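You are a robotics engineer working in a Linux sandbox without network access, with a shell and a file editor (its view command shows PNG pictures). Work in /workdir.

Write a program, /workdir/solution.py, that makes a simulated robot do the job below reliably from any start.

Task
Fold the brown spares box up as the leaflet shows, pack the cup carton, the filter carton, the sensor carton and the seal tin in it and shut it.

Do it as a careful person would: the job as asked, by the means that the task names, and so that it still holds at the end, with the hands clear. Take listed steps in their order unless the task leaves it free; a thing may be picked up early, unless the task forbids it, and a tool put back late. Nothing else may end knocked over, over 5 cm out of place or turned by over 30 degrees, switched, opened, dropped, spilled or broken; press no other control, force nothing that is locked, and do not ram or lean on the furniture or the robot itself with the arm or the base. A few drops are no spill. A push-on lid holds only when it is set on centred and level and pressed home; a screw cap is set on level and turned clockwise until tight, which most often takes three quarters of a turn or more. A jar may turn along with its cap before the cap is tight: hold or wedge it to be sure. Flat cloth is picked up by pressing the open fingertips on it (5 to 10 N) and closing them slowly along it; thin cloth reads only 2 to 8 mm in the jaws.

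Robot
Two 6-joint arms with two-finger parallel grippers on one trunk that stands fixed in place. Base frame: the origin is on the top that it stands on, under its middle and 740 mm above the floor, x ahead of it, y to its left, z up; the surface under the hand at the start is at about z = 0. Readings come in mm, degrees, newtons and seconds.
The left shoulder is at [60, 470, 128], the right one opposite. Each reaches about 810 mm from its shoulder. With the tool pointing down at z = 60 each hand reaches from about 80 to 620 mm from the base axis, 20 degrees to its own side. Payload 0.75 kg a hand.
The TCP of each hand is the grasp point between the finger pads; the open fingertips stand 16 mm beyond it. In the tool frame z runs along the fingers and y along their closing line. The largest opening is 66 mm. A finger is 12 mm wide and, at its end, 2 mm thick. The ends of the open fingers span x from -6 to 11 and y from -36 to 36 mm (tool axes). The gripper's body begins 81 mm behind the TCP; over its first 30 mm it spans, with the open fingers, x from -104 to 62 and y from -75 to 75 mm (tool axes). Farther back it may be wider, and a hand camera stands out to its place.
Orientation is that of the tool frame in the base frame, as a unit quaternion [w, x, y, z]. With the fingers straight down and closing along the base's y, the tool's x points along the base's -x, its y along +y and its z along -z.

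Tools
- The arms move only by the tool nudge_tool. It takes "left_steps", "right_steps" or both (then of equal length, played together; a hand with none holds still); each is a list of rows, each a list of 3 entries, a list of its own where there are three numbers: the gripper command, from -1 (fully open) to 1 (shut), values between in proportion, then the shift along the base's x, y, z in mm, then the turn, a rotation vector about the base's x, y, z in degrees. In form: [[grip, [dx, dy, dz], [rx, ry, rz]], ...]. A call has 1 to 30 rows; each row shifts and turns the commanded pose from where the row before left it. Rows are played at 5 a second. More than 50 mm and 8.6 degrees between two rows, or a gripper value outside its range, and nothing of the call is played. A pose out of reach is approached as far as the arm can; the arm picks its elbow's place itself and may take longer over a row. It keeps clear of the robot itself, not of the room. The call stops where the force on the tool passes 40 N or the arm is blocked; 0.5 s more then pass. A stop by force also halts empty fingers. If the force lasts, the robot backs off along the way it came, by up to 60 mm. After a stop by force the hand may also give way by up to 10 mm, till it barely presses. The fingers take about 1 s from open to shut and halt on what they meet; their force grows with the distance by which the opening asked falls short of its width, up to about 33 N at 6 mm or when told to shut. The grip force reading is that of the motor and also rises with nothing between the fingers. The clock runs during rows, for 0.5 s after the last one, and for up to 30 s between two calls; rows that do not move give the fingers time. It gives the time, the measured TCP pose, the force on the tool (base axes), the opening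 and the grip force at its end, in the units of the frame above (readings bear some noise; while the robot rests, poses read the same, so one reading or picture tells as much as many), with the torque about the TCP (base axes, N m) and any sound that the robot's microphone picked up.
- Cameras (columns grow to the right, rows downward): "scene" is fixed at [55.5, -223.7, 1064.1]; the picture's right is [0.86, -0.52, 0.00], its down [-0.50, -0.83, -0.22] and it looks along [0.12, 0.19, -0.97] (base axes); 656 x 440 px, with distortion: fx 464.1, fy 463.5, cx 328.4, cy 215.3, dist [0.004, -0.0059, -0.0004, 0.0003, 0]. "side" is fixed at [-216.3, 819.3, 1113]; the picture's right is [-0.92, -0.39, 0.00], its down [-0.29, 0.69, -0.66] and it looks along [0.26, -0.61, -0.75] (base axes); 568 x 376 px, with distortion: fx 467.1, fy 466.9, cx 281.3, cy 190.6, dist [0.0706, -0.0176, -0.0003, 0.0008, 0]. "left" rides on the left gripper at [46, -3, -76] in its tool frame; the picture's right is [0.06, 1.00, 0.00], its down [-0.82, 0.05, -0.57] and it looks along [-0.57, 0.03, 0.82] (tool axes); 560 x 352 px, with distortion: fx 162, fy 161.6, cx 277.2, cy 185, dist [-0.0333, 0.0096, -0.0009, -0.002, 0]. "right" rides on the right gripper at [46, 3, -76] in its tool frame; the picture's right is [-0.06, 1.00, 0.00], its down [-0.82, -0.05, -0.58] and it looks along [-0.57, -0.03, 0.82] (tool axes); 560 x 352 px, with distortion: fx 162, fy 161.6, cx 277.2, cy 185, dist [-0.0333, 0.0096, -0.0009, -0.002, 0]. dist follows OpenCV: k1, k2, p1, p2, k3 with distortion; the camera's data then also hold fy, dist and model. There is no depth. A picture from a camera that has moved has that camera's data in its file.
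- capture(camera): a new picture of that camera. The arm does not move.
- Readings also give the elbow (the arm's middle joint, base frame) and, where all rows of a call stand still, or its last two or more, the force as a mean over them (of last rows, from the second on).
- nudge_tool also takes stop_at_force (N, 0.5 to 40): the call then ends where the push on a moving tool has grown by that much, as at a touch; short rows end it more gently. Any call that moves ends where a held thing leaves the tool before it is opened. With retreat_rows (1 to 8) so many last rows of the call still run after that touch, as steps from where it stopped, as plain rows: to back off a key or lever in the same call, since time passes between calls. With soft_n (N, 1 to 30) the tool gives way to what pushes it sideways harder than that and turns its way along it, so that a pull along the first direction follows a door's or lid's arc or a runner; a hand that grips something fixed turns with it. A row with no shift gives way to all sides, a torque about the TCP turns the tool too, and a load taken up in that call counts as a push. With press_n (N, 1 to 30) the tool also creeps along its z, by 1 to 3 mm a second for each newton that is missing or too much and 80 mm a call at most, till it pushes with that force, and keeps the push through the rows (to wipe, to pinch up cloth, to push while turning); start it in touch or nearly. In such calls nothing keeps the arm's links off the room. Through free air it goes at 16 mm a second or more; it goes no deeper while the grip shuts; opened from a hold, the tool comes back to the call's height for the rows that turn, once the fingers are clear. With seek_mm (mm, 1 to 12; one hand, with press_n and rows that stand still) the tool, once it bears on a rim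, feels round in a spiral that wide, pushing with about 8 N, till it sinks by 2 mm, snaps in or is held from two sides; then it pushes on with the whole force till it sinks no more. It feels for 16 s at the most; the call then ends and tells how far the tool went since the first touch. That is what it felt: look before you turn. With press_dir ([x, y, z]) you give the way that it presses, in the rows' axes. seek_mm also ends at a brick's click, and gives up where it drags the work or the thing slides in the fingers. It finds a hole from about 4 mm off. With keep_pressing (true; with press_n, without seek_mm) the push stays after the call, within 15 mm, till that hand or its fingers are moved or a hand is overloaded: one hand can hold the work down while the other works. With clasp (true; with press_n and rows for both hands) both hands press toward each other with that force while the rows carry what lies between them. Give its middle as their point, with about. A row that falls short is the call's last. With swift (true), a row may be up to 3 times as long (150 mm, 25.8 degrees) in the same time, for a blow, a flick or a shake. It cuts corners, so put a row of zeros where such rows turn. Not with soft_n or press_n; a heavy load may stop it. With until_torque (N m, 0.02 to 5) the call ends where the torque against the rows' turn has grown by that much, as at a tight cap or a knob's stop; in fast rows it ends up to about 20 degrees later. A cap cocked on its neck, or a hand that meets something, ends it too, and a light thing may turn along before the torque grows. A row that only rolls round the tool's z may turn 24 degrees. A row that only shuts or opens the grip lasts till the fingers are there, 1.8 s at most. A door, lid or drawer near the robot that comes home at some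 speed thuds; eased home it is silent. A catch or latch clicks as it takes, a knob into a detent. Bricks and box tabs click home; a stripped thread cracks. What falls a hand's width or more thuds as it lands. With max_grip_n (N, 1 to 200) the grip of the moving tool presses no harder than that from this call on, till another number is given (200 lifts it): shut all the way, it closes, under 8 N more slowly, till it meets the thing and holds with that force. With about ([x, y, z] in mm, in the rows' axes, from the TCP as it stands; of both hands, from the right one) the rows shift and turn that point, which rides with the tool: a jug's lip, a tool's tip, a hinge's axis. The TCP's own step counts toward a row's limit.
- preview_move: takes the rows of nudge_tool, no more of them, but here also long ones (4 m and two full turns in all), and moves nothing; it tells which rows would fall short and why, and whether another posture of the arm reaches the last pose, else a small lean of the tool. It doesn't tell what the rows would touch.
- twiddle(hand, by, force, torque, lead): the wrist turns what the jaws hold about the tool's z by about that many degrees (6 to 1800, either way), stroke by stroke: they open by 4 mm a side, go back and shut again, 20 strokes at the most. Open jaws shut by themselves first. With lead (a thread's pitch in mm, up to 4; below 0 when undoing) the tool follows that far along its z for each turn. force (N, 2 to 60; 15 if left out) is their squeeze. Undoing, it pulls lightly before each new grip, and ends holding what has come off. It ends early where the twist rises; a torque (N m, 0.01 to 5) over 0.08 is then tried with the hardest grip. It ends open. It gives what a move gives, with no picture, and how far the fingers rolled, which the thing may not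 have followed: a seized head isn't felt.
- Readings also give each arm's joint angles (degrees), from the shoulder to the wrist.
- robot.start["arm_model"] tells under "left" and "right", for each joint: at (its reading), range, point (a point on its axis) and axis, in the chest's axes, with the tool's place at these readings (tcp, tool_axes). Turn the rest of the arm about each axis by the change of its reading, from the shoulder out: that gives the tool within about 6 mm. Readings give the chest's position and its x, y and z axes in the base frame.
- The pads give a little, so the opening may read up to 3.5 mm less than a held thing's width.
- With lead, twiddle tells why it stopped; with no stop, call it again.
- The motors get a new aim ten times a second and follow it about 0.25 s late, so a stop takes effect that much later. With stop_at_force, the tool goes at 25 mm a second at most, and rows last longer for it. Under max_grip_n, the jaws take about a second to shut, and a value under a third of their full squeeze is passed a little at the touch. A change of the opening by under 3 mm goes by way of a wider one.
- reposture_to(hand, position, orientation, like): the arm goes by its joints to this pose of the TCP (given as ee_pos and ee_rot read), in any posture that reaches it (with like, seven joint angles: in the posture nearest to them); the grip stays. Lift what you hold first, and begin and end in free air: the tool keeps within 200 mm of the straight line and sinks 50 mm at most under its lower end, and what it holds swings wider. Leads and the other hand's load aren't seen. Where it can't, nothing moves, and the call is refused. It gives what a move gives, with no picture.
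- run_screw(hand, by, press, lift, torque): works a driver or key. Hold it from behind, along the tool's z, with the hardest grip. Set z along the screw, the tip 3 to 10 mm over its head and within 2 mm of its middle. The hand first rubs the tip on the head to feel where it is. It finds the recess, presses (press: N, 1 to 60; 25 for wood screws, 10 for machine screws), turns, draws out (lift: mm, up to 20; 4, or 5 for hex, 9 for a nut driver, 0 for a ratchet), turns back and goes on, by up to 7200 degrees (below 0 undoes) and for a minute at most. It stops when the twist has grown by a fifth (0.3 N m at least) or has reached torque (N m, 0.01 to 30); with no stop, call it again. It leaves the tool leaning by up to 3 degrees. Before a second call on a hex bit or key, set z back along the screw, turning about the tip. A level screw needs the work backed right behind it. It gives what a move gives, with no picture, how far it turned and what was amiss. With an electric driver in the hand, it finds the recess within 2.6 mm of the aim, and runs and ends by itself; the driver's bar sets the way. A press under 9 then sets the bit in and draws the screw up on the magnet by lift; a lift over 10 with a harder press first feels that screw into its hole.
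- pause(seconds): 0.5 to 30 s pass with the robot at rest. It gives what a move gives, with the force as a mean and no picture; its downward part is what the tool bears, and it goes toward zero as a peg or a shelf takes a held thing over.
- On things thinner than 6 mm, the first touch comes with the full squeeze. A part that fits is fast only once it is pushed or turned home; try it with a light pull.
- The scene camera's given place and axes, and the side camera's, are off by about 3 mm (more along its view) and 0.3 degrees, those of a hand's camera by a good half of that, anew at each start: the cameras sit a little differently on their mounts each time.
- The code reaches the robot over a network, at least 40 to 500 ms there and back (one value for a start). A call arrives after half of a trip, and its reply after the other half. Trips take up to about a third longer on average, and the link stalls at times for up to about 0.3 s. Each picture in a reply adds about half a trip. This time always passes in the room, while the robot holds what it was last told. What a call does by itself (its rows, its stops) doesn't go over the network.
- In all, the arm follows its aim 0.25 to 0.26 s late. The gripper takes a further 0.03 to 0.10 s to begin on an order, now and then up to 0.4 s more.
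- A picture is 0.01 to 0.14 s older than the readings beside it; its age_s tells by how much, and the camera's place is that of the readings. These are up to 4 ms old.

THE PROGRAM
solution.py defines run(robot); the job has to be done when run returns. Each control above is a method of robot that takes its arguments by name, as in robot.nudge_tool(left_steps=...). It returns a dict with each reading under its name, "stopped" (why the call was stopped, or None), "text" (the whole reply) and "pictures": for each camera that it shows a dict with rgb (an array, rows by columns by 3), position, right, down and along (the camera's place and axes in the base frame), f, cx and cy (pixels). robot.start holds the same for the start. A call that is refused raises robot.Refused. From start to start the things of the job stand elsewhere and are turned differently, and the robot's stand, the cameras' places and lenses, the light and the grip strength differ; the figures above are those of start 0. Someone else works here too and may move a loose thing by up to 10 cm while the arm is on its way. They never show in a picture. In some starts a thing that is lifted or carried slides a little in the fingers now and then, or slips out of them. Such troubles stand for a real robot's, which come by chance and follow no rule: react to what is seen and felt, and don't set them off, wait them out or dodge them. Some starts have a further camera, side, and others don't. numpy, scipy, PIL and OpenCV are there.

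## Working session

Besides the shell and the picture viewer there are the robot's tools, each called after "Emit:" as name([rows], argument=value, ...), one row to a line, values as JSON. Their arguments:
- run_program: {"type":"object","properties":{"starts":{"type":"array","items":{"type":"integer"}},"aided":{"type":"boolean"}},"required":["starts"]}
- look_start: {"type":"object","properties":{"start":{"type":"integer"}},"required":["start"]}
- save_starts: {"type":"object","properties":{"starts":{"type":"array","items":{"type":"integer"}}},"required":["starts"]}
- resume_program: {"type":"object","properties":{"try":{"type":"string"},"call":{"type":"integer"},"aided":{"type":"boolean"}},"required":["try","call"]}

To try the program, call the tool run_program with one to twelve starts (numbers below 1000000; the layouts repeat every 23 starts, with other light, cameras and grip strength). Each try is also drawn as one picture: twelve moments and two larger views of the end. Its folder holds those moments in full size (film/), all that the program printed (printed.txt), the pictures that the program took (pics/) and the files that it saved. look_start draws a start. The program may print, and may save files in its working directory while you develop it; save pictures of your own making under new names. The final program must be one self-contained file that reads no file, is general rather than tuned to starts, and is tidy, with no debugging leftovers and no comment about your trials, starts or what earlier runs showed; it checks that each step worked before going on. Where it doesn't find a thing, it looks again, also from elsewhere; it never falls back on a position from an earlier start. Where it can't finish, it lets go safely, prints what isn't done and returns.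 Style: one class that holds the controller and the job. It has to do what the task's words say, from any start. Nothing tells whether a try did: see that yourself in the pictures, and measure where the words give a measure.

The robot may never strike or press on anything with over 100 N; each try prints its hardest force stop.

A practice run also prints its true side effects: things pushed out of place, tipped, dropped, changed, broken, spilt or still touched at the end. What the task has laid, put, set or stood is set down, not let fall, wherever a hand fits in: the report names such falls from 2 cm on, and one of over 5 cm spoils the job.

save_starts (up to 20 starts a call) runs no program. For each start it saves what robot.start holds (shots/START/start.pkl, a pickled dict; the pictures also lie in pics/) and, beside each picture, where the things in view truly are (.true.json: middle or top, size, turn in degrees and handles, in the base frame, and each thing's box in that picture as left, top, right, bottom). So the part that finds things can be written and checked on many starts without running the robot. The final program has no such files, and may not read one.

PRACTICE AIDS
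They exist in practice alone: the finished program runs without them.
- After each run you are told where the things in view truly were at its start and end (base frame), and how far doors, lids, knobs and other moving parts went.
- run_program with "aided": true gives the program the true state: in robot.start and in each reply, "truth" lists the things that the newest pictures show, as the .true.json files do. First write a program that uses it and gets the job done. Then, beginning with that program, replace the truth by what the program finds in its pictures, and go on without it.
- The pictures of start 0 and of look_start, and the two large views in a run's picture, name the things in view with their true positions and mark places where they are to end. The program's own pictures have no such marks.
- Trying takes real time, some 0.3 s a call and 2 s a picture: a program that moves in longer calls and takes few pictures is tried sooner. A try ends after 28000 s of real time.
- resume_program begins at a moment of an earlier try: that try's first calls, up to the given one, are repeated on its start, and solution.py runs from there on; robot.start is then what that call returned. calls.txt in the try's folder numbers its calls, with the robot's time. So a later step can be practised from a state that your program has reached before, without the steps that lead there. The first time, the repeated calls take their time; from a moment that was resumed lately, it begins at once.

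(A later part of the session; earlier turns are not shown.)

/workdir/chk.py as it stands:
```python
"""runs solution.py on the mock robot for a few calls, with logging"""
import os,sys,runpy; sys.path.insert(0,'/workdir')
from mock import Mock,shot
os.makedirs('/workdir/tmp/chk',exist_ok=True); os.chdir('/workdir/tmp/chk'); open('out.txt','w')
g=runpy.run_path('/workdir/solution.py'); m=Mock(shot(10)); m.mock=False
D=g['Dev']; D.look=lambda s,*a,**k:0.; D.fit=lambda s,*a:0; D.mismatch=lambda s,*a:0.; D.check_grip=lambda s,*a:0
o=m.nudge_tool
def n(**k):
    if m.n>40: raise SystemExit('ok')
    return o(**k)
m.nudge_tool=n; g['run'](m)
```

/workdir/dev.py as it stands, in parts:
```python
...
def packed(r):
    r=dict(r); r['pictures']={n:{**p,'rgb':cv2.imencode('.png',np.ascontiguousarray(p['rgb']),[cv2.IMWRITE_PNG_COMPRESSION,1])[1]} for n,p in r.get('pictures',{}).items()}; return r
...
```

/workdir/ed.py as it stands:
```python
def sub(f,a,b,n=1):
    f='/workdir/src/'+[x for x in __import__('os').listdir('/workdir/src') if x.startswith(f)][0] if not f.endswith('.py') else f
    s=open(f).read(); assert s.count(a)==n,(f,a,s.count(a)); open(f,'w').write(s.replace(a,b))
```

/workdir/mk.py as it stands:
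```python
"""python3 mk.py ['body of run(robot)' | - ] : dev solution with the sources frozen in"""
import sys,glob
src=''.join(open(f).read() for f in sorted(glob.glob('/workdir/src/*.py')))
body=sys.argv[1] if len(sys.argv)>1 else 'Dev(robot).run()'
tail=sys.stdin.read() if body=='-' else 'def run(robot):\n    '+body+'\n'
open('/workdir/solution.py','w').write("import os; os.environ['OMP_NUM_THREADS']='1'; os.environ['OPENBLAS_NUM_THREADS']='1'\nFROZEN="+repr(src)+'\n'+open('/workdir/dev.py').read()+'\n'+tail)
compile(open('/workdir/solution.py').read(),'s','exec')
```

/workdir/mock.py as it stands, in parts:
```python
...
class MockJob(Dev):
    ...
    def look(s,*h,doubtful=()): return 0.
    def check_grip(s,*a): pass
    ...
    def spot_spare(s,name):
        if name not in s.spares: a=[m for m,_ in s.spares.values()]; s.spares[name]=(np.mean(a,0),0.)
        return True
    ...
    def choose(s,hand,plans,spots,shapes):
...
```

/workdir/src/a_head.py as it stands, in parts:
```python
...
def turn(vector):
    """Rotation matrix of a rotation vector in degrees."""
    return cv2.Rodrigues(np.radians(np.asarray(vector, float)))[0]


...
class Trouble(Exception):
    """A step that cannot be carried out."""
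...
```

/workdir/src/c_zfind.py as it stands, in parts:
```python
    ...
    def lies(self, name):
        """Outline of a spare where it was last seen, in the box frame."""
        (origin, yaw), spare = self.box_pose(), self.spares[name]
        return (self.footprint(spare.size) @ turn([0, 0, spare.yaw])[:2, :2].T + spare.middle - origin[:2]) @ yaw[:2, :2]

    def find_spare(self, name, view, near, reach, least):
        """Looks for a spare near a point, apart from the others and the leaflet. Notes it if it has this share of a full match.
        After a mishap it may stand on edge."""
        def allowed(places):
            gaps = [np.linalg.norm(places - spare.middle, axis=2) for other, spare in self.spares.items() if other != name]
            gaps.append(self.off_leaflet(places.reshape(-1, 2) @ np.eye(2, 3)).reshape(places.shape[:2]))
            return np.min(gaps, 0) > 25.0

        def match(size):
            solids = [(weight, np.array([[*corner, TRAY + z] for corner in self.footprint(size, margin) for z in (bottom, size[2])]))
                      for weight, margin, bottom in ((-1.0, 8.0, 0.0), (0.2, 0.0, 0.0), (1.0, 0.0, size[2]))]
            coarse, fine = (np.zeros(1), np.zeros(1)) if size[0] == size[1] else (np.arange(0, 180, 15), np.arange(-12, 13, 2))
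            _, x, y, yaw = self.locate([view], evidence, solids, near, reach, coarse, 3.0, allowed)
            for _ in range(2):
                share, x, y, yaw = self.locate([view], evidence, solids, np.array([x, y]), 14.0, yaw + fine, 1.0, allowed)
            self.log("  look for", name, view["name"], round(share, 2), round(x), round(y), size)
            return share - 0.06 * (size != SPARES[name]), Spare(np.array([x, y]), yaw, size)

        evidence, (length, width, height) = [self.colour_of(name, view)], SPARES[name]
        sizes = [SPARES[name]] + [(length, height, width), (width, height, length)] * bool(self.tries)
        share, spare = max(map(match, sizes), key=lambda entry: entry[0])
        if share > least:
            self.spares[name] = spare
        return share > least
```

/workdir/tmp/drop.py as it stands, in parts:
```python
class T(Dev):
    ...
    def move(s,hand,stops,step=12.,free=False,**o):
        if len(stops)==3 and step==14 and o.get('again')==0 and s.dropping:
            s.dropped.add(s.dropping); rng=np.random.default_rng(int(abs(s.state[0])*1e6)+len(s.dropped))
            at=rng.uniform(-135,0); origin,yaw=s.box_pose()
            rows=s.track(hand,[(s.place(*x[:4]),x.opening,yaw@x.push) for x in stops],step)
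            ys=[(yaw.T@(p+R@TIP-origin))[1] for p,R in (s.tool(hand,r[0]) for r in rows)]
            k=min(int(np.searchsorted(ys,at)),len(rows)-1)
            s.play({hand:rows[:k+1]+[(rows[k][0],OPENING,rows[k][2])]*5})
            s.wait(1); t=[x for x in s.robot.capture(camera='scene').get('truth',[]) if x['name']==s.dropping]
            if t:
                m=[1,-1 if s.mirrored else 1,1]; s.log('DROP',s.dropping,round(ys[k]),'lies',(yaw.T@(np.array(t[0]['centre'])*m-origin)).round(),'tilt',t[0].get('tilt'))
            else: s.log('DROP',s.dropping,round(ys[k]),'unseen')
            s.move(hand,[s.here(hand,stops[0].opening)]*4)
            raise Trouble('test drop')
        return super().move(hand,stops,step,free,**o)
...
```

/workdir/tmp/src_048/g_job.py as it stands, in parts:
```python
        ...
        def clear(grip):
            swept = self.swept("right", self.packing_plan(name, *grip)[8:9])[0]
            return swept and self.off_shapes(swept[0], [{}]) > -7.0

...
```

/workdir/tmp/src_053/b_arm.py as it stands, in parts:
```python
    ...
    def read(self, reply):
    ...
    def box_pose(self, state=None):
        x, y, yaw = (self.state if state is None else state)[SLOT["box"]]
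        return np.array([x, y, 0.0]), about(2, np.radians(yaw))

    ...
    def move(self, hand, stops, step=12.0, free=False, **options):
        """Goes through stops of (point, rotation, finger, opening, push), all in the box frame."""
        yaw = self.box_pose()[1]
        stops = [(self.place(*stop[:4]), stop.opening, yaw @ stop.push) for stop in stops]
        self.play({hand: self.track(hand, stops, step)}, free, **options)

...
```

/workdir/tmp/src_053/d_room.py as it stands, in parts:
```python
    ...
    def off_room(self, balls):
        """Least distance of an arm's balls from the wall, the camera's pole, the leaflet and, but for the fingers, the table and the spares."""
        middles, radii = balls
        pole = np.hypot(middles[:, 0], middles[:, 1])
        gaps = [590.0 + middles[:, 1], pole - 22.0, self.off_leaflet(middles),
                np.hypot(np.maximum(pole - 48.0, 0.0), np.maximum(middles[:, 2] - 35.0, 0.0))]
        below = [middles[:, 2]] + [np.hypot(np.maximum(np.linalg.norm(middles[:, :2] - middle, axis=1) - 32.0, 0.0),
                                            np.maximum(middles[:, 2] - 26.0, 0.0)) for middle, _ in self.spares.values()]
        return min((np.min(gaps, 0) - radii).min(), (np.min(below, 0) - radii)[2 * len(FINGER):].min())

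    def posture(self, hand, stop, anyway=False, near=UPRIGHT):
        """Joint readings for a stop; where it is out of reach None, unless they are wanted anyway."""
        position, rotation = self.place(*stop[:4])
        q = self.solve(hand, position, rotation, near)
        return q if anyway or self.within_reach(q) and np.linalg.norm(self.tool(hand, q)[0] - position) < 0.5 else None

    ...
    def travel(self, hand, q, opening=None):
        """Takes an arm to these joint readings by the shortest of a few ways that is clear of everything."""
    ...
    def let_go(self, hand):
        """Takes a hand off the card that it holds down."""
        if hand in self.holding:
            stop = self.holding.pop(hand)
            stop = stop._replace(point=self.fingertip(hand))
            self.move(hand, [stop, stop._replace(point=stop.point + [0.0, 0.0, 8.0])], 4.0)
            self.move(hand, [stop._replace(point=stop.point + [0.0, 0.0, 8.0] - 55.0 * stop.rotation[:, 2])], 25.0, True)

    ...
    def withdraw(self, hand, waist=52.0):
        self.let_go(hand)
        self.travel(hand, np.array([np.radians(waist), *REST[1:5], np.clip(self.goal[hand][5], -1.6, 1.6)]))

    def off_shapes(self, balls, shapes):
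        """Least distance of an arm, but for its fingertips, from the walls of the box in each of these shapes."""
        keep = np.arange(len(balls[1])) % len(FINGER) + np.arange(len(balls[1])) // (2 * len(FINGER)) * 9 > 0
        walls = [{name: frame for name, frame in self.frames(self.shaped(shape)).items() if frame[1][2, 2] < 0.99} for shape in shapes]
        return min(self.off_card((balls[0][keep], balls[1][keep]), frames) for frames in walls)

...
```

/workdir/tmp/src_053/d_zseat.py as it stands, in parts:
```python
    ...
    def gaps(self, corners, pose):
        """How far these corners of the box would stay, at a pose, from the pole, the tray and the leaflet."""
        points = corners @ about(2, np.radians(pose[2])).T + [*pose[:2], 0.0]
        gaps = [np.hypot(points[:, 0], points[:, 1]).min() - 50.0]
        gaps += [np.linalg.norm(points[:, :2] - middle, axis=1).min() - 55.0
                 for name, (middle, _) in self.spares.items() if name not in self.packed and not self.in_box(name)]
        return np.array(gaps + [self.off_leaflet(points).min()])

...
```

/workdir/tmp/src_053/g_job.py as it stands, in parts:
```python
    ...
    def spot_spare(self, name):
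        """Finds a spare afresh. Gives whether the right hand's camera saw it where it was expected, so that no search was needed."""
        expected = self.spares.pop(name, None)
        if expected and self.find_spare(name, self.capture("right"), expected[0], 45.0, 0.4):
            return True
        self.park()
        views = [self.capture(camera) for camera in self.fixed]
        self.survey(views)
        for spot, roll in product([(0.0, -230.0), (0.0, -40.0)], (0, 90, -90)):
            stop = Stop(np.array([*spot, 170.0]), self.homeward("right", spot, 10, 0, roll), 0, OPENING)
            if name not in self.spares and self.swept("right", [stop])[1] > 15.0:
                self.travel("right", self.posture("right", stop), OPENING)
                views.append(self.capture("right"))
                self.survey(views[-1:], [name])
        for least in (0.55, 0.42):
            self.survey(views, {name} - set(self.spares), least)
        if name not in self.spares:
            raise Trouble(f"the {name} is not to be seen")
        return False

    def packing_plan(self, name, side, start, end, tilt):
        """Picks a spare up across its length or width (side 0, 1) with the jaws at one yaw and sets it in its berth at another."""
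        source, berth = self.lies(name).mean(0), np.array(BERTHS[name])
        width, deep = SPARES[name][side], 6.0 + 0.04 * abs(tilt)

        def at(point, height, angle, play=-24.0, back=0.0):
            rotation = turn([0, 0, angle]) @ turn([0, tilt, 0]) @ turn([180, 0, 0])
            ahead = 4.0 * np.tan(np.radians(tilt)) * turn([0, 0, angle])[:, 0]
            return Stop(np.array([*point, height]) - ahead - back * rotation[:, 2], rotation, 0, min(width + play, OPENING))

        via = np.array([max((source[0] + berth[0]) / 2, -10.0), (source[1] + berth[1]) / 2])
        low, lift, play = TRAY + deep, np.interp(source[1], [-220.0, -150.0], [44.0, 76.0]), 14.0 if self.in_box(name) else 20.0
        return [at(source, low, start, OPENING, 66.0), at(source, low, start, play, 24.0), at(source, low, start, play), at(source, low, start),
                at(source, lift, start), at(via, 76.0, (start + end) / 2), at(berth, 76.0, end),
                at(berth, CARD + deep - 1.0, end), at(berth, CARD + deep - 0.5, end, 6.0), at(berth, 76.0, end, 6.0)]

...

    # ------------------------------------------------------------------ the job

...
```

```bash
cd /workdir && cat > tmp/e.py <<'EOF'
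from ed import sub
sub('c_zfind','''            return share - 0.06 * (size != SPARES[name]), Spare(''','''            return share if size == SPARES[name] else 2.0 * share - 0.85, Spare(''')
sub('c_zfind','''        After a mishap it may stand on edge."""''','''        After a mishap it may stand on edge, but since a half hidden one looks like that, such a match has to be close."""''')
sub('d_room','''middles[:, :2] - middle, axis=1) - 32.0, 0.0),
                                            np.maximum(middles[:, 2] - 26.0, 0.0)) for middle, _ in self.spares.values()]''','''middles[:, :2] - middle, axis=1) - 32.0, 0.0),
                                            np.maximum(middles[:, 2] - 26.0, 0.0)) for middle, *_ in self.spares.values()]''')
sub('d_zseat','''for name, (middle, _) in self.spares''','''for name, (middle, *_) in self.spares''')
sub('g_job','''expected[0], 45.0''','''expected.middle, 45.0''')
old=open('src/g_job.py').read()
a=old.index('    def packing_plan('); b=old.index('    # ------------------------------------------------------------------ the job')
new='''    def packing_plan(self, name, side, start, end, tilt, roll):
        """Picks a spare up across its length or width (side 0, 1) with the jaws at one yaw and sets it in its berth at another.
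        One that stands on edge is rolled over on the way. A second try grips high, above the rim of the tray."""
        size, source, inside = self.spares[name].size, self.lies(name).mean(0), self.in_box(name)
        deep = size[2] / 2 if roll else 10.5 if self.tries in (1, 2) and not inside else 6.0 + 0.04 * abs(tilt)
        hang = deep * np.cos(np.radians(roll)) + size[1] / 2 * abs(np.sin(np.radians(roll)))

        def at(share, height, play=-24.0, back=0.0):
            yaw, leaning = turn([0, 0, start + share * (end - start)]), tilt + share * roll
            rotation = yaw @ turn([0, leaning, 0]) @ turn([180, 0, 0])
            point = np.array([*(source + share * (BERTHS[name] - source)), height])
            point -= (0.27 * share * roll if roll else 4.0 * np.tan(np.radians(tilt))) * yaw[:, 0] + back * rotation[:, 2]
            if share == 0.5:
                point[0] = max(point[0], -10.0)
            return Stop(point, rotation, 0, min(size[side] + play, OPENING))

        low, high, play = TRAY + deep, 70.0 + deep, 14.0 if inside else 20.0
        return [at(0, low, OPENING, 66.0), at(0, low, play, 24.0), at(0, low, play), at(0, low),
                at(0, np.interp(source[1], [-220.0, -150.0], [high - 32.0, high])), at(0.5, high), at(1, high),
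                at(1, CARD + hang - 1.0), at(1, CARD + hang - 0.5, 6.0), at(1, high, 6.0)]

    def grips(self, name):
        """The ways, as packing_plan takes them, in which a spare can be taken and set down clear of the walls and the other spares."""
        size, yaw = self.spares[name].size, (self.spares[name].yaw - self.state[SLOT["box"]][2] + 90.0) % 180.0 - 90.0
        flat = size == SPARES[name]
        if size[0] == size[1]:
            yaws = [(1, start, end) for end in (-90, 90, -270, 270, 0, -180, 180) for start in range(-180, 180, 45)]
        else:
            yaws = [(side, yaw + start + 90 - 90 * side, end + 90 * (size[side] == SPARES[name][0]))
                    for side in ((0,) if not flat else (0, 1) if self.tries == 2 else (1, 0))
                    for start in (0, -180) for end in (0, -180, 180, -360)]
        grips = [(side, start, end + skew, tilt, roll) for skew, tilt in [(0, 0), *product((0, -12, 12), (15, -15, 28, -28, 38, -38))]
                 for side, start, end in yaws for roll in ((0,) if flat else (48, -48)) if abs(end - start) <= 250 and abs(tilt + roll) < 50]

        def room(grip):
            stops = self.packing_plan(name, *grip)
            swept = self.swept("right", stops[2:3])[0] + self.swept("right", stops[8:9])[0]
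            tips = [stops[2].point + stops[2].rotation @ [0.0, finger * stops[2].opening / 2, 0.0] for finger in (-1, 1)]
            gaps = [-cv2.pointPolygonTest(np.float32(self.lies(other)), tuple(tip[:2]), True) - 8.0
                    for other in self.spares if other != name for tip in tips]
            return min(gaps + [self.off_shapes(balls, [{}]) + slack for balls, slack in zip(swept, (1.0, 7.0))]) if len(swept) == 2 else -np.inf

        rooms = list(map(room, grips))
        return [grip for grip, room in zip(grips, rooms) if room > min(max(rooms) - 4.0, 0.0)]

    def in_box(self, name):
        return bool((np.abs(self.lies(name).mean(0)) < [96.0, 71.0]).all())

    def stowed(self, name):
        """Whether a spare lies in the box clear of the lid, the wings, the flap and the berths of those that are still to come."""
        low, high = self.lies(name).min(0), self.lies(name).max(0)
        gaps = [(np.maximum(low - BERTHS[other], BERTHS[other] - high) - np.array(SPARES[other][:2]) / 2).max() - 4.0
                for other in SPARES if other != name and other not in self.packed]
        lying = self.spares[name].size[2] < (45.0 if self.tries > 2 else 25.0)
        return lying and min(*gaps, *(low + [79.0, 54.0]), *([79.0, 61.0] - high)) > -1.5 * self.tries

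    def pack(self, name):
        """Takes a spare from where it lies and sets it down in its berth in the box."""
        self.withdraw("left", 20.0)
        if name not in self.spares:
            self.spot_spare(name)
        for _ in range(5):
            if self.tries > 1 and self.stowed(name):
                self.packed.add(name)
                return
            grip = self.choose("right", {grip: self.packing_plan(name, *grip) for grip in self.grips(name)}, (), ())[0]
            self.let_go("right")
            self.travel("right", self.posture("right", self.packing_plan(name, *grip)[0], True), OPENING)
            before, expected = self.spares[name], self.spot_spare(name)
            now = self.spares[name]
            if expected and now.size == before.size and np.linalg.norm(now.middle - before.middle) < 15.0:
                break
        else:
            raise Trouble(f"the {name} is not where it was seen")
        self.carry(name, (grip[0], grip[1] + (now.yaw - before.yaw + 90.0) % 180.0 - 90.0, *grip[2:]))
        self.spot_spare(name)
        if not self.stowed(name):
            raise Trouble(f"the {name} does not lie in its place")
        self.packed.add(name)

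    def carry(self, name, grip):
        """Takes a spare with a grip, from above it, and sets it down in its berth."""
        stops = self.packing_plan(name, *grip)
        self.move("right", stops[1:2], 12.0, True)
        self.move("right", stops[2:3], 6.0, True)
        self.move("right", stops[3:4] * 5, max_grip_n=22)
        width = self.spares.pop(name).size[grip[0]]
        self.check_grip("right", name, width)
        self.way_down["right"] = stops[5:2:-1]
        self.move("right", stops[4:7], 14.0, again=0)
        self.check_grip("right", name, width)
        self.way_down["right"] = stops[6:8]
        if self.look("right") > 20.0:
            self.move("right", stops[6:7], 14.0, again=0)
        self.move("right", [stops[7]._replace(point=stops[7].point + [0.0, 0.0, 26.0])], 10.0, again=0)
        self.move("right", stops[7:8], 4.0, again=0)
        self.way_down.clear()
        self.move("right", stops[8:9] * 3, max_grip_n=200)
        self.move("right", stops[9:], 12.0, True)
        self.move("right", [stops[9]._replace(opening=OPENING)])
        origin, yaw = self.box_pose()
        self.spares[name] = Spare((origin + yaw @ [*BERTHS[name], 0.0])[:2], self.state[SLOT["box"]][2], SPARES[name])

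'''
open('src/g_job.py','w').write(old[:a]+new+old[b:])
s=open('mock.py').read()
s=s.replace("a=[m for m,_ in s.spares.values()]; s.spares[name]=(np.mean(a,0),0.)","a=[m for m,*_ in s.spares.values()]; s.spares[name]=Spare(np.mean(a,0),0.,SPARES[name])")
open('mock.py','w').write(s)
EOF
python3 -c "import sys; sys.path.insert(0,'.'); exec(open('tmp/e.py').read())"; sed -n 1,12p dev.py | cut -c1-200; time python3 mock.py 3; grep -v "look\|STEP" tmp/mock/3/out.txt | tail -8 | cut -c1-150
```

```text
import pickle, numpy as np, time, sys, glob, os, cv2, copy, traceback
from PIL import Image
np.set_printoptions(precision=1,suppress=True,linewidth=200)
def source(parts=None):
    return ''.join(open(f).read() for f in sorted(glob.glob('/workdir/src/*.py')))
import types; sys.modules['job']=types.ModuleType('job'); G=sys.modules['job'].__dict__
SRC=globals().get('FROZEN') or source()
exec(compile(SRC,'<job>','exec'),G); globals().update({k:v for k,v in G.items() if not k.startswith('__') and k!='run'})
import linecache; linecache.cache['<job>']=(len(SRC),None,SRC.splitlines(True),'<job>')
TN={'front':'front wall','rim':'wall top','inner':'inner wall','back':'back wall','lid':'lid','flap':'lid flap'}
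for s,n in (('+','right'),('-','left')): TN.update({'side'+s:n+' side','front ear'+s:n+' front ear','back ear'+s:n+' back ear','wing'+s:n+' lid wing'})
def where():
3 calls 367 time 967 cpu 46
[349] choose left 20.0 (-1, 0) None
[351] CARD left {'lid': (0, [-28, 45, -40]), 'flap': (0, [-72, 20, -132]), 'wing+': (0, [-88, 10, -100])} [('shut', 23), ('move', 4)]
[352] CARD left {'lid': (0, [-28, 57, -40]), 'flap': (0, [-72, 15, -148]), 'wing+': (0, [-88, 25, -100])} [('shut', 25), ('move', 4)]
[354] choose right 20.0 (1, 0) None
[360] CARD right {'flap': (0, [-21, 3, -28])} [('shut', 36), ('move_both', 6)]
[361] CARD right {'flap': (0, [-24, 13, -32])} [('shut', 36), ('move_both', 6)]
[363] CARD right {'flap': (1, [-21, 11, -28])} [('shut', 38), ('move', 4)]
[375] END t 967 
real	0m46.383s
user	0m46.239s
sys	0m0.128s
```

```bash
cd /workdir && sed -i 's/rng.uniform(-135,0)/rng.uniform(-140,-40)/' tmp/drop.py && python3 mk.py - < tmp/drop.py && python3 chk.py
```

```text
ok
```

Emit:
run_program(starts=[142,143,144,145,146,147,148,149,150,151,152,153], aided=true)

```text
start 142: the program ran to its end; ended at 1438 s after 710 calls; force stops 0; side effects: sb seals was dropped, not set down; seal tin was let fall 6 cm into its place; picture: runs/054_start142/film.png
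truly, at the start (base frame, mm): brown spares box middle [179.0, 67.0, 2.0], turned 37.0 degrees; cup carton middle [271.0, -327.0, 15.0], turned -83.0 degrees; brown spares box inside top [178.0, 69.0, 3.0], turned 37.0 degrees; filter carton middle [277.0, -414.0, 14.0], turned -92.0 degrees; sensor carton middle [186.0, -332.0, 14.0], turned -90.0 degrees; seal tin middle [190.0, -419.0, 14.0], turned -87.0 degrees; spares tray middle [231.0, -373.0, 6.0], turned -87.0 degrees; brown spares box right lid wing middle [154.0, 285.0, 2.0], turned to 0.0 degrees (shut 90.0, open 0.0); brown spares box right back ear middle [218.0, 216.0, 2.0], turned to 0.0 degrees (shut 90.0, open 0.0)
truly, at the end (base frame, mm): brown spares box middle [190.0, 9.0, 2.0], turned 4.0 degrees; brown spares box inside top [190.0, 11.0, 3.0], turned 4.0 degrees; spares tray middle [231.0, -373.0, 6.0], turned -87.0 degrees; leaflet middle [468.0, 33.0, 133.0], turned -91.0 degrees; brown spares box right back ear middle [254.0, 83.0, 26.0], turned to 89.4 degrees (shut 90.0, open 0.0); brown spares box wall top middle [195.0, -59.0, 50.0], turned to 80.3 degrees (shut 90.0, open 0.0); brown spares box back wall middle [184.0, 82.0, 26.0], turned to 87.5 degrees (shut 90.0, open 0.0); brown spares box front wall middle [195.0, -62.0, 26.0], turned to 89.5 degrees (shut 90.0, open 0.0); brown spares box right side middle [286.0, 17.0, 26.0], turned to 89.6 degrees (shut 90.0, open 0.0); brown spares box inner wall middle [195.0, -55.0, 27.0], turned to 98.7 degrees (shut 90.0, open 0.0); brown spares box lid flap middle [194.0, -51.0, 28.0], turned to 86.2 degrees (shut 90.0, open 0.0)
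truly, parts that move: brown spares box right lid wing turns from 90 (shut) to 0 (open) degrees: 0 at the start, 0 to 165.4 on the way, 98 at the end; brown spares box right back ear turns from 90 (shut) to 0 (open) degrees: 0 at the start, -17.1 to 137.6 on the way, 89.4 at the end; brown spares box inner wall turns from 90 (shut) to 0 (open) degrees: -0 at the start, -0 to 108.9 on the way, 98.7 at the end; brown spares box right side turns from 90 (shut) to 0 (open) degrees: 0 at the start, 0 to 142.2 on the way, 89.6 at the end; brown spares box right front ear turns from 90 (shut) to 0 (open) degrees: -0 at the start, -17.1 to 137.9 on the way, 89.6 at the end; brown spares box back wall turns from 90 (shut) to 0 (open) degrees: -0 at the start, -1.6 to 90.5 on the way, 87.5 at the end; brown spares box lid turns from 90 (shut) to 0 (open) degrees: -0 at the start, -0.2 to 93.5 on the way, 93.5 at the end; brown spares box left back ear turns from 90 (shut) to 0 (open) degrees: 0 at the start, -21.8 to 138.6 on the way, 89.4 at the end

start 143: the program ran to its end; ended at 1342 s after 589 calls; force stops 0; side effects: none; picture: runs/054_start143/film.png
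truly, at the start (base frame, mm): brown spares box middle [174.0, -128.0, 2.0], turned 160.0 degrees; cup carton middle [253.0, 334.0, 15.0], turned -86.0 degrees; brown spares box inside top [173.0, -130.0, 3.0], turned 160.0 degrees; filter carton middle [254.0, 247.0, 14.0], turned -95.0 degrees; sensor carton middle [168.0, 334.0, 14.0], turned -93.0 degrees; seal tin middle [167.0, 247.0, 14.0], turned -90.0 degrees; brown spares box left lid wing middle [213.0, -343.0, 2.0], turned to 0.0 degrees (shut 90.0, open 0.0); spares tray middle [210.0, 291.0, 6.0], turned -90.0 degrees; brown spares box left back ear middle [255.0, -259.0, 2.0], turned to 0.0 degrees (shut 90.0, open 0.0); brown spares box left side middle [287.0, -169.0, 2.0], turned to 0.0 degrees (shut 90.0, open 0.0); brown spares box lid flap middle [81.0, -384.0, 2.0], turned to 0.0 degrees (shut 90.0, open 0.0); brown spares box lid middle [110.0, -303.0, 2.0], turned to 0.0 degrees (shut 90.0, open 0.0); brown spares box back wall middle [141.0, -218.0, 2.0], turned to -0.0 degrees (shut 90.0, open 0.0); brown spares box left front ear middle [320.0, -77.0, 2.0], turned to -0.0 degrees (shut 90.0, open 0.0)
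truly, at the end (base frame, mm): brown spares box middle [196.0, 3.0, 2.0], turned 177.0 degrees; brown spares box inside top [195.0, 1.0, 3.0], turned 177.0 degrees; spares tray middle [210.0, 291.0, 6.0], turned -90.0 degrees; brown spares box wall top middle [199.0, 71.0, 50.0], turned to 86.4 degrees (shut 90.0, open 0.0); brown spares box front wall middle [200.0, 74.0, 26.0], turned to 89.4 degrees (shut 90.0, open 0.0); brown spares box inner wall middle [199.0, 67.0, 26.0], turned to 92.7 degrees (shut 90.0, open 0.0); brown spares box lid flap middle [199.0, 63.0, 26.0], turned to 85.6 degrees (shut 90.0, open 0.0); brown spares box back wall middle [191.0, -70.0, 26.0], turned to 87.5 degrees (shut 90.0, open 0.0); brown spares box left lid wing middle [284.0, -7.0, 30.0], turned to 98.6 degrees (shut 90.0, open 0.0)
truly, parts that move: brown spares box left lid wing turns from 90 (shut) to 0 (open) degrees: 0 at the start, 0 to 166 on the way, 98.6 at the end; brown spares box left back ear turns from 90 (shut) to 0 (open) degrees: 0 at the start, -15.9 to 138.3 on the way, 89.4 at the end; brown spares box left side turns from 90 (shut) to 0 (open) degrees: 0 at the start, -0.1 to 141.8 on the way, 89.7 at the end; brown spares box lid flap turns from 90 (shut) to 0 (open) degrees: 0 at the start, -20.2 to 124.7 on the way, 85.6 at the end; brown spares box lid turns from 90 (shut) to 0 (open) degrees: 0 at the start, -0.2 to 94.3 on the way, 94.1 at the end; brown spares box back wall turns from 90 (shut) to 0 (open) degrees: -0 at the start, -1.7 to 90.6 on the way, 87.5 at the end; brown spares box left front ear turns from 90 (shut) to 0 (open) degrees: -0 at the start, -15.9 to 137.7 on the way, 89.6 at the end; brown spares box right back ear turns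 from 90 (shut) to 0 (open) degrees: 0 at the start, -25.4 to 139.2 on the way, 90 at the end

start 144: the program ran to its end; ended at 1112 s after 511 calls; force stops 0; side effects: none; picture: runs/054_start144/film.png
truly, at the start (base frame, mm): brown spares box middle [151.0, 105.0, 2.0], turned 0.0 degrees; cup carton middle [161.0, -297.0, 15.0], turned -155.0 degrees; brown spares box inside top [151.0, 107.0, 3.0], turned 0.0 degrees; filter carton middle [80.0, -329.0, 14.0], turned -164.0 degrees; sensor carton middle [130.0, -218.0, 14.0], turned -162.0 degrees; seal tin middle [48.0, -248.0, 14.0], turned -159.0 degrees; brown spares box right front ear middle [272.0, 7.0, 2.0], turned to -0.0 degrees (shut 90.0, open 0.0); brown spares box right side middle [272.0, 105.0, 2.0], turned to 0.0 degrees (shut 90.0, open 0.0); brown spares box wall top middle [151.0, -18.0, 2.0], turned to -0.0 degrees (shut 90.0, open 0.0); brown spares box front wall middle [151.0, 9.0, 2.0], turned to -0.0 degrees (shut 90.0, open 0.0); brown spares box inner wall middle [151.0, -45.0, 2.0], turned to 0.0 degrees (shut 90.0, open 0.0); leaflet middle [473.0, 155.0, 133.0], turned -84.0 degrees; brown spares box right back ear middle [271.0, 200.0, 2.0], turned to 0.0 degrees (shut 90.0, open 0.0); brown spares box back wall middle [151.0, 201.0, 2.0], turned to -0.0 degrees (shut 90.0, open 0.0); brown spares box left front ear middle [31.0, 7.0, 2.0], turned to -0.0 degrees (shut 90.0, open 0.0); spares tray middle [105.0, -272.0, 6.0], turned -159.0 degrees
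truly, at the end (base frame, mm): brown spares box middle [192.0, -8.0, 2.0], turned 4.0 degrees; cup carton middle [229.0, 21.0, 14.0], turned -178.0 degrees; brown spares box inside top [192.0, -6.0, 3.0], turned 4.0 degrees; filter carton middle [80.0, -329.0, 14.0], turned -164.0 degrees; sensor carton middle [130.0, -218.0, 14.0], turned -162.0 degrees; seal tin middle [48.0, -248.0, 14.0], turned -159.0 degrees; leaflet middle [473.0, 155.0, 133.0], turned -84.0 degrees; brown spares box lid flap middle [179.0, 186.0, 141.0], turned to 59.8 degrees (shut 90.0, open 0.0); brown spares box right lid wing middle [272.0, 144.0, 86.0], turned to 96.7 degrees (shut 90.0, open 0.0); brown spares box lid middle [182.0, 150.0, 72.0], turned to 26.0 degrees (shut 90.0, open 0.0); brown spares box right front ear middle [264.0, -72.0, 25.0], turned to 89.6 degrees (shut 90.0, open 0.0); spares tray middle [105.0, -272.0, 6.0], turned -159.0 degrees; brown spares box right back ear middle [257.0, 67.0, 25.0], turned to 84.0 degrees (shut 90.0, open 0.0); brown spares box wall top middle [197.0, -77.0, 50.0], turned to 81.2 degrees (shut 90.0, open 0.0); brown spares box left lid wing middle [86.0, 132.0, 86.0], turned to 74.2 degrees (shut 90.0, open 0.0); brown spares box inner wall middle [196.0, -73.0, 27.0], turned to 97.8 degrees (shut 90.0, open 0.0)
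truly, parts that move: brown spares box right front ear turns from 90 (shut) to 0 (open) degrees: -0 at the start, -18.7 to 137.7 on the way, 89.6 at the end; brown spares box right side turns from 90 (shut) to 0 (open) degrees: 0 at the start, -0.1 to 142.8 on the way, 90.2 at the end; brown spares box wall top turns from 90 (shut) to 0 (open) degrees: -0 at the start, -0.2 to 98.4 on the way, 81.2 at the end; brown spares box front wall turns from 90 (shut) to 0 (open) degrees: -0 at the start, -0.1 to 90.7 on the way, 89.5 at the end; brown spares box inner wall turns from 90 (shut) to 0 (open) degrees: 0 at the start, 0 to 107.9 on the way, 97.8 at the end; brown spares box right back ear turns from 90 (shut) to 0 (open) degrees: 0 at the start, -18.6 to 136.8 on the way, 84 at the end; brown spares box back wall turns from 90 (shut) to 0 (open) degrees: -0 at the start, -1.2 to 84.3 on the way, 24 at the end; brown spares box left front ear turns from 90 (shut) to 0 (open) degrees: -0 at the start, -27.3 to 136.9 on the way, 89.6 at the end
Stopped, because the right hand has no room for its work. Not done: pack the filter carton; pack the sensor carton; pack the seal tin; shut the lid.

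start 145: the program ran to its end; ended at 1705 s after 793 calls; force stops 0; side effects: sb seals was dropped, not set down; seal tin was let fall 6 cm into its place; picture: runs/054_start145/film.png
truly, at the start (base frame, mm): brown spares box middle [187.0, -119.0, 2.0], turned -151.0 degrees; cup carton middle [55.0, 317.0, 15.0], turned -24.0 degrees; brown spares box inside top [187.0, -121.0, 3.0], turned -151.0 degrees; filter carton middle [133.0, 277.0, 14.0], turned -33.0 degrees; sensor carton middle [15.0, 242.0, 14.0], turned -31.0 degrees; seal tin middle [91.0, 200.0, 14.0], turned -28.0 degrees; brown spares box lid flap middle [318.0, -358.0, 2.0], turned to 0.0 degrees (shut 90.0, open 0.0); brown spares box lid middle [277.0, -282.0, 2.0], turned to -0.0 degrees (shut 90.0, open 0.0); brown spares box left lid wing middle [374.0, -232.0, 2.0], turned to 0.0 degrees (shut 90.0, open 0.0); brown spares box right lid wing middle [182.0, -338.0, 2.0], turned to 0.0 degrees (shut 90.0, open 0.0); brown spares box back wall middle [233.0, -203.0, 2.0], turned to -0.0 degrees (shut 90.0, open 0.0); spares tray middle [73.0, 259.0, 6.0], turned -28.0 degrees; brown spares box left back ear middle [338.0, -144.0, 2.0], turned to 0.0 degrees (shut 90.0, open 0.0); brown spares box right back ear middle [127.0, -261.0, 2.0], turned to 0.0 degrees (shut 90.0, open 0.0)
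truly, at the end (base frame, mm): brown spares box middle [193.0, 1.0, 2.0], turned 177.0 degrees; cup carton middle [228.0, -26.0, 14.0], turned -3.0 degrees; brown spares box inside top [193.0, -1.0, 3.0], turned 177.0 degrees; filter carton middle [153.0, -27.0, 13.0], turned 175.0 degrees; sensor carton middle [229.0, 20.0, 13.0], turned -3.0 degrees; seal tin middle [177.0, 85.0, 21.0], turned 6.0 degrees; brown spares box lid flap middle [182.0, -190.0, 145.0], turned to 61.3 degrees (shut 90.0, open 0.0); brown spares box left lid wing middle [275.0, -148.0, 89.0], turned to 96.5 degrees (shut 90.0, open 0.0); brown spares box lid middle [184.0, -155.0, 75.0], turned to 23.1 degrees (shut 90.0, open 0.0); brown spares box left back ear middle [259.0, -75.0, 26.0], turned to 81.7 degrees (shut 90.0, open 0.0); brown spares box right lid wing middle [95.0, -138.0, 89.0], turned to 96.7 degrees (shut 90.0, open 0.0); brown spares box wall top middle [196.0, 70.0, 50.0], turned to 80.4 degrees (shut 90.0, open 0.0); brown spares box back wall middle [188.0, -92.0, 13.0], turned to 27.5 degrees (shut 90.0, open 0.0); brown spares box front wall middle [197.0, 73.0, 26.0], turned to 89.5 degrees (shut 90.0, open 0.0); brown spares box inner wall middle [196.0, 66.0, 27.0], turned to 98.6 degrees (shut 90.0, open 0.0); spares tray middle [76.0, 259.0, 6.0], turned -28.0 degrees
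truly, parts that move: brown spares box lid flap turns from 90 (shut) to 0 (open) degrees: 0 at the start, -15 to 105.7 on the way, 61.3 at the end; brown spares box lid turns from 90 (shut) to 0 (open) degrees: -0 at the start, -0.2 to 49.2 on the way, 23.1 at the end; brown spares box left lid wing turns from 90 (shut) to 0 (open) degrees: 0 at the start, 0 to 165.5 on the way, 96.5 at the end; brown spares box right lid wing turns from 90 (shut) to 0 (open) degrees: 0 at the start, -0.3 to 165.7 on the way, 96.7 at the end; brown spares box back wall turns from 90 (shut) to 0 (open) degrees: -0 at the start, -1.5 to 84.1 on the way, 27.5 at the end; brown spares box left back ear turns from 90 (shut) to 0 (open) degrees: 0 at the start, -17 to 137.5 on the way, 81.7 at the end; brown spares box right back ear turns from 90 (shut) to 0 (open) degrees: 0 at the start, -22.5 to 138.4 on the way, 81.7 at the end; brown spares box left side turns from 90 (shut) to 0 (open) degrees: 0 at the start, 0 to 142.2 on the way, 88.6 at the end
Stopped, because the seal tin is not where it was seen. Not done: pack the seal tin; shut the lid.

start 146: the program ran to its end; ended at 1143 s after 587 calls; force stops 0; side effects: none; picture: runs/054_start146/film.png
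truly, at the start (base frame, mm): brown spares box middle [224.0, 94.0, 2.0], turned -9.0 degrees; cup carton middle [165.0, -276.0, 15.0], turned 93.0 degrees; brown spares box inside top [224.0, 95.0, 3.0], turned -9.0 degrees; filter carton middle [165.0, -189.0, 14.0], turned 84.0 degrees; sensor carton middle [250.0, -276.0, 14.0], turned 86.0 degrees; seal tin middle [252.0, -189.0, 14.0], turned 89.0 degrees; brown spares box lid flap middle [267.0, 362.0, 2.0], turned to 0.0 degrees (shut 90.0, open 0.0); brown spares box right lid wing middle [363.0, 263.0, 2.0], turned to 0.0 degrees (shut 90.0, open 0.0); brown spares box lid middle [253.0, 277.0, 2.0], turned to 0.0 degrees (shut 90.0, open 0.0); spares tray middle [209.0, -233.0, 6.0], turned 89.0 degrees; brown spares box left lid wing middle [145.0, 298.0, 2.0], turned to 0.0 degrees (shut 90.0, open 0.0); brown spares box right back ear middle [358.0, 169.0, 2.0], turned to 0.0 degrees (shut 90.0, open 0.0); brown spares box back wall middle [239.0, 188.0, 2.0], turned to -0.0 degrees (shut 90.0, open 0.0); leaflet middle [488.0, 87.0, 133.0], turned -91.0 degrees; brown spares box left back ear middle [120.0, 206.0, 2.0], turned to 0.0 degrees (shut 90.0, open 0.0); brown spares box inner wall middle [201.0, -55.0, 2.0], turned to 0.0 degrees (shut 90.0, open 0.0)
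truly, at the end (base frame, mm): brown spares box middle [190.0, -2.0, 2.0], turned 4.0 degrees; leaflet middle [488.0, 87.0, 133.0], turned -91.0 degrees; spares tray middle [209.0, -233.0, 6.0], turned 90.0 degrees; brown spares box right back ear middle [254.0, 71.0, 25.0], turned to 89.4 degrees (shut 90.0, open 0.0); brown spares box wall top middle [195.0, -71.0, 50.0], turned to 81.0 degrees (shut 90.0, open 0.0); brown spares box front wall middle [195.0, -74.0, 26.0], turned to 89.5 degrees (shut 90.0, open 0.0); brown spares box inner wall middle [194.0, -67.0, 27.0], turned to 98.1 degrees (shut 90.0, open 0.0); brown spares box lid flap middle [194.0, -62.0, 27.0], turned to 85.9 degrees (shut 90.0, open 0.0); brown spares box back wall middle [185.0, 70.0, 26.0], turned to 87.5 degrees (shut 90.0, open 0.0)
truly, parts that move: brown spares box lid flap turns from 90 (shut) to 0 (open) degrees: 0 at the start, -25.5 to 121.9 on the way, 85.9 at the end; brown spares box right lid wing turns from 90 (shut) to 0 (open) degrees: 0 at the start, 0 to 166.6 on the way, 97.7 at the end; brown spares box lid turns from 90 (shut) to 0 (open) degrees: 0 at the start, -0.2 to 94 on the way, 93.8 at the end; brown spares box left lid wing turns from 90 (shut) to 0 (open) degrees: 0 at the start, 0 to 166 on the way, 97.8 at the end; brown spares box right back ear turns from 90 (shut) to 0 (open) degrees: 0 at the start, -12.6 to 138.6 on the way, 89.4 at the end; brown spares box back wall turns from 90 (shut) to 0 (open) degrees: -0 at the start, -1.2 to 90.6 on the way, 87.5 at the end; brown spares box left back ear turns from 90 (shut) to 0 (open) degrees: 0 at the start, -21.7 to 138.8 on the way, 89.4 at the end; brown spares box inner wall turns from 90 (shut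) to 0 (open) degrees: 0 at the start, 0 to 108.7 on the way, 98.1 at the end

start 147: the program ran to its end; ended at 1229 s after 627 calls; force stops 0; side effects: none; picture: runs/054_start147/film.png
truly, at the start (base frame, mm): brown spares box middle [186.0, 85.0, 2.0], turned 11.0 degrees; cup carton middle [195.0, -299.0, 15.0], turned 110.0 degrees; brown spares box inside top [186.0, 87.0, 3.0], turned 11.0 degrees; filter carton middle [170.0, -216.0, 14.0], turned 101.0 degrees; sensor carton middle [276.0, -276.0, 14.0], turned 103.0 degrees; seal tin middle [253.0, -192.0, 14.0], turned 106.0 degrees; brown spares box right front ear middle [323.0, 13.0, 2.0], turned to -0.0 degrees (shut 90.0, open 0.0); brown spares box front wall middle [205.0, -9.0, 2.0], turned to -0.0 degrees (shut 90.0, open 0.0); brown spares box wall top middle [210.0, -36.0, 2.0], turned to -0.0 degrees (shut 90.0, open 0.0); brown spares box right side middle [305.0, 109.0, 2.0], turned to 0.0 degrees (shut 90.0, open 0.0); brown spares box inner wall middle [215.0, -62.0, 2.0], turned to 0.0 degrees (shut 90.0, open 0.0); leaflet middle [470.0, 126.0, 133.0], turned -74.0 degrees; brown spares box right back ear middle [286.0, 202.0, 2.0], turned to 0.0 degrees (shut 90.0, open 0.0); brown spares box back wall middle [168.0, 179.0, 2.0], turned to -0.0 degrees (shut 90.0, open 0.0); brown spares box left front ear middle [87.0, -34.0, 2.0], turned to -0.0 degrees (shut 90.0, open 0.0); brown spares box left side middle [68.0, 62.0, 2.0], turned to 0.0 degrees (shut 90.0, open 0.0)
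truly, at the end (base frame, mm): brown spares box middle [195.0, -7.0, 2.0], turned 3.0 degrees; brown spares box inside top [194.0, -5.0, 3.0], turned 3.0 degrees; leaflet middle [471.0, 126.0, 133.0], turned -74.0 degrees; spares tray middle [224.0, -246.0, 6.0], turned 106.0 degrees; brown spares box right back ear middle [260.0, 65.0, 25.0], turned to 89.5 degrees (shut 90.0, open 0.0); brown spares box wall top middle [199.0, -75.0, 50.0], turned to 81.3 degrees (shut 90.0, open 0.0); brown spares box front wall middle [199.0, -79.0, 26.0], turned to 89.5 degrees (shut 90.0, open 0.0); brown spares box inner wall middle [198.0, -72.0, 27.0], turned to 97.8 degrees (shut 90.0, open 0.0); brown spares box lid flap middle [198.0, -67.0, 27.0], turned to 85.8 degrees (shut 90.0, open 0.0); brown spares box back wall middle [190.0, 65.0, 26.0], turned to 87.5 degrees (shut 90.0, open 0.0)
truly, parts that move: brown spares box right front ear turns from 90 (shut) to 0 (open) degrees: -0 at the start, -17.7 to 138.4 on the way, 89.6 at the end; brown spares box front wall turns from 90 (shut) to 0 (open) degrees: -0 at the start, -0 to 90.7 on the way, 89.5 at the end; brown spares box wall top turns from 90 (shut) to 0 (open) degrees: -0 at the start, -0.2 to 98.6 on the way, 81.3 at the end; brown spares box right side turns from 90 (shut) to 0 (open) degrees: 0 at the start, -0.1 to 142.4 on the way, 90.9 at the end; brown spares box inner wall turns from 90 (shut) to 0 (open) degrees: 0 at the start, 0 to 104.9 on the way, 97.8 at the end; brown spares box right back ear turns from 90 (shut) to 0 (open) degrees: 0 at the start, -17.6 to 137.9 on the way, 89.5 at the end; brown spares box back wall turns from 90 (shut) to 0 (open) degrees: -0 at the start, -1.2 to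 90.6 on the way, 87.5 at the end; brown spares box left front ear turns from 90 (shut) to 0 (open) degrees: -0 at the start, -27.9 to 137 on the way, 89.8 at the end

start 148: the program ran to its end; ended at 1188 s after 639 calls; force stops 0; side effects: cup carton was let fall 2 cm into its place; picture: runs/054_start148/film.png
truly, at the start (base frame, mm): brown spares box middle [216.0, 93.0, 2.0], turned 1.0 degrees; cup carton middle [227.0, -287.0, 15.0], turned 140.0 degrees; brown spares box inside top [215.0, 95.0, 3.0], turned 1.0 degrees; filter carton middle [164.0, -227.0, 14.0], turned 131.0 degrees; sensor carton middle [286.0, -226.0, 14.0], turned 133.0 degrees; seal tin middle [224.0, -164.0, 14.0], turned 136.0 degrees; leaflet middle [492.0, 107.0, 133.0], turned -85.0 degrees; brown spares box right front ear middle [338.0, -2.0, 2.0], turned to -0.0 degrees (shut 90.0, open 0.0); brown spares box right side middle [336.0, 96.0, 2.0], turned to 0.0 degrees (shut 90.0, open 0.0); brown spares box front wall middle [218.0, -3.0, 2.0], turned to -0.0 degrees (shut 90.0, open 0.0); brown spares box wall top middle [218.0, -30.0, 2.0], turned to -0.0 degrees (shut 90.0, open 0.0); brown spares box inner wall middle [219.0, -57.0, 2.0], turned to 0.0 degrees (shut 90.0, open 0.0); brown spares box right back ear middle [334.0, 191.0, 2.0], turned to 0.0 degrees (shut 90.0, open 0.0); brown spares box back wall middle [213.0, 189.0, 2.0], turned to -0.0 degrees (shut 90.0, open 0.0); brown spares box right lid wing middle [322.0, 285.0, 2.0], turned to 0.0 degrees (shut 90.0, open 0.0); spares tray middle [226.0, -226.0, 6.0], turned 136.0 degrees
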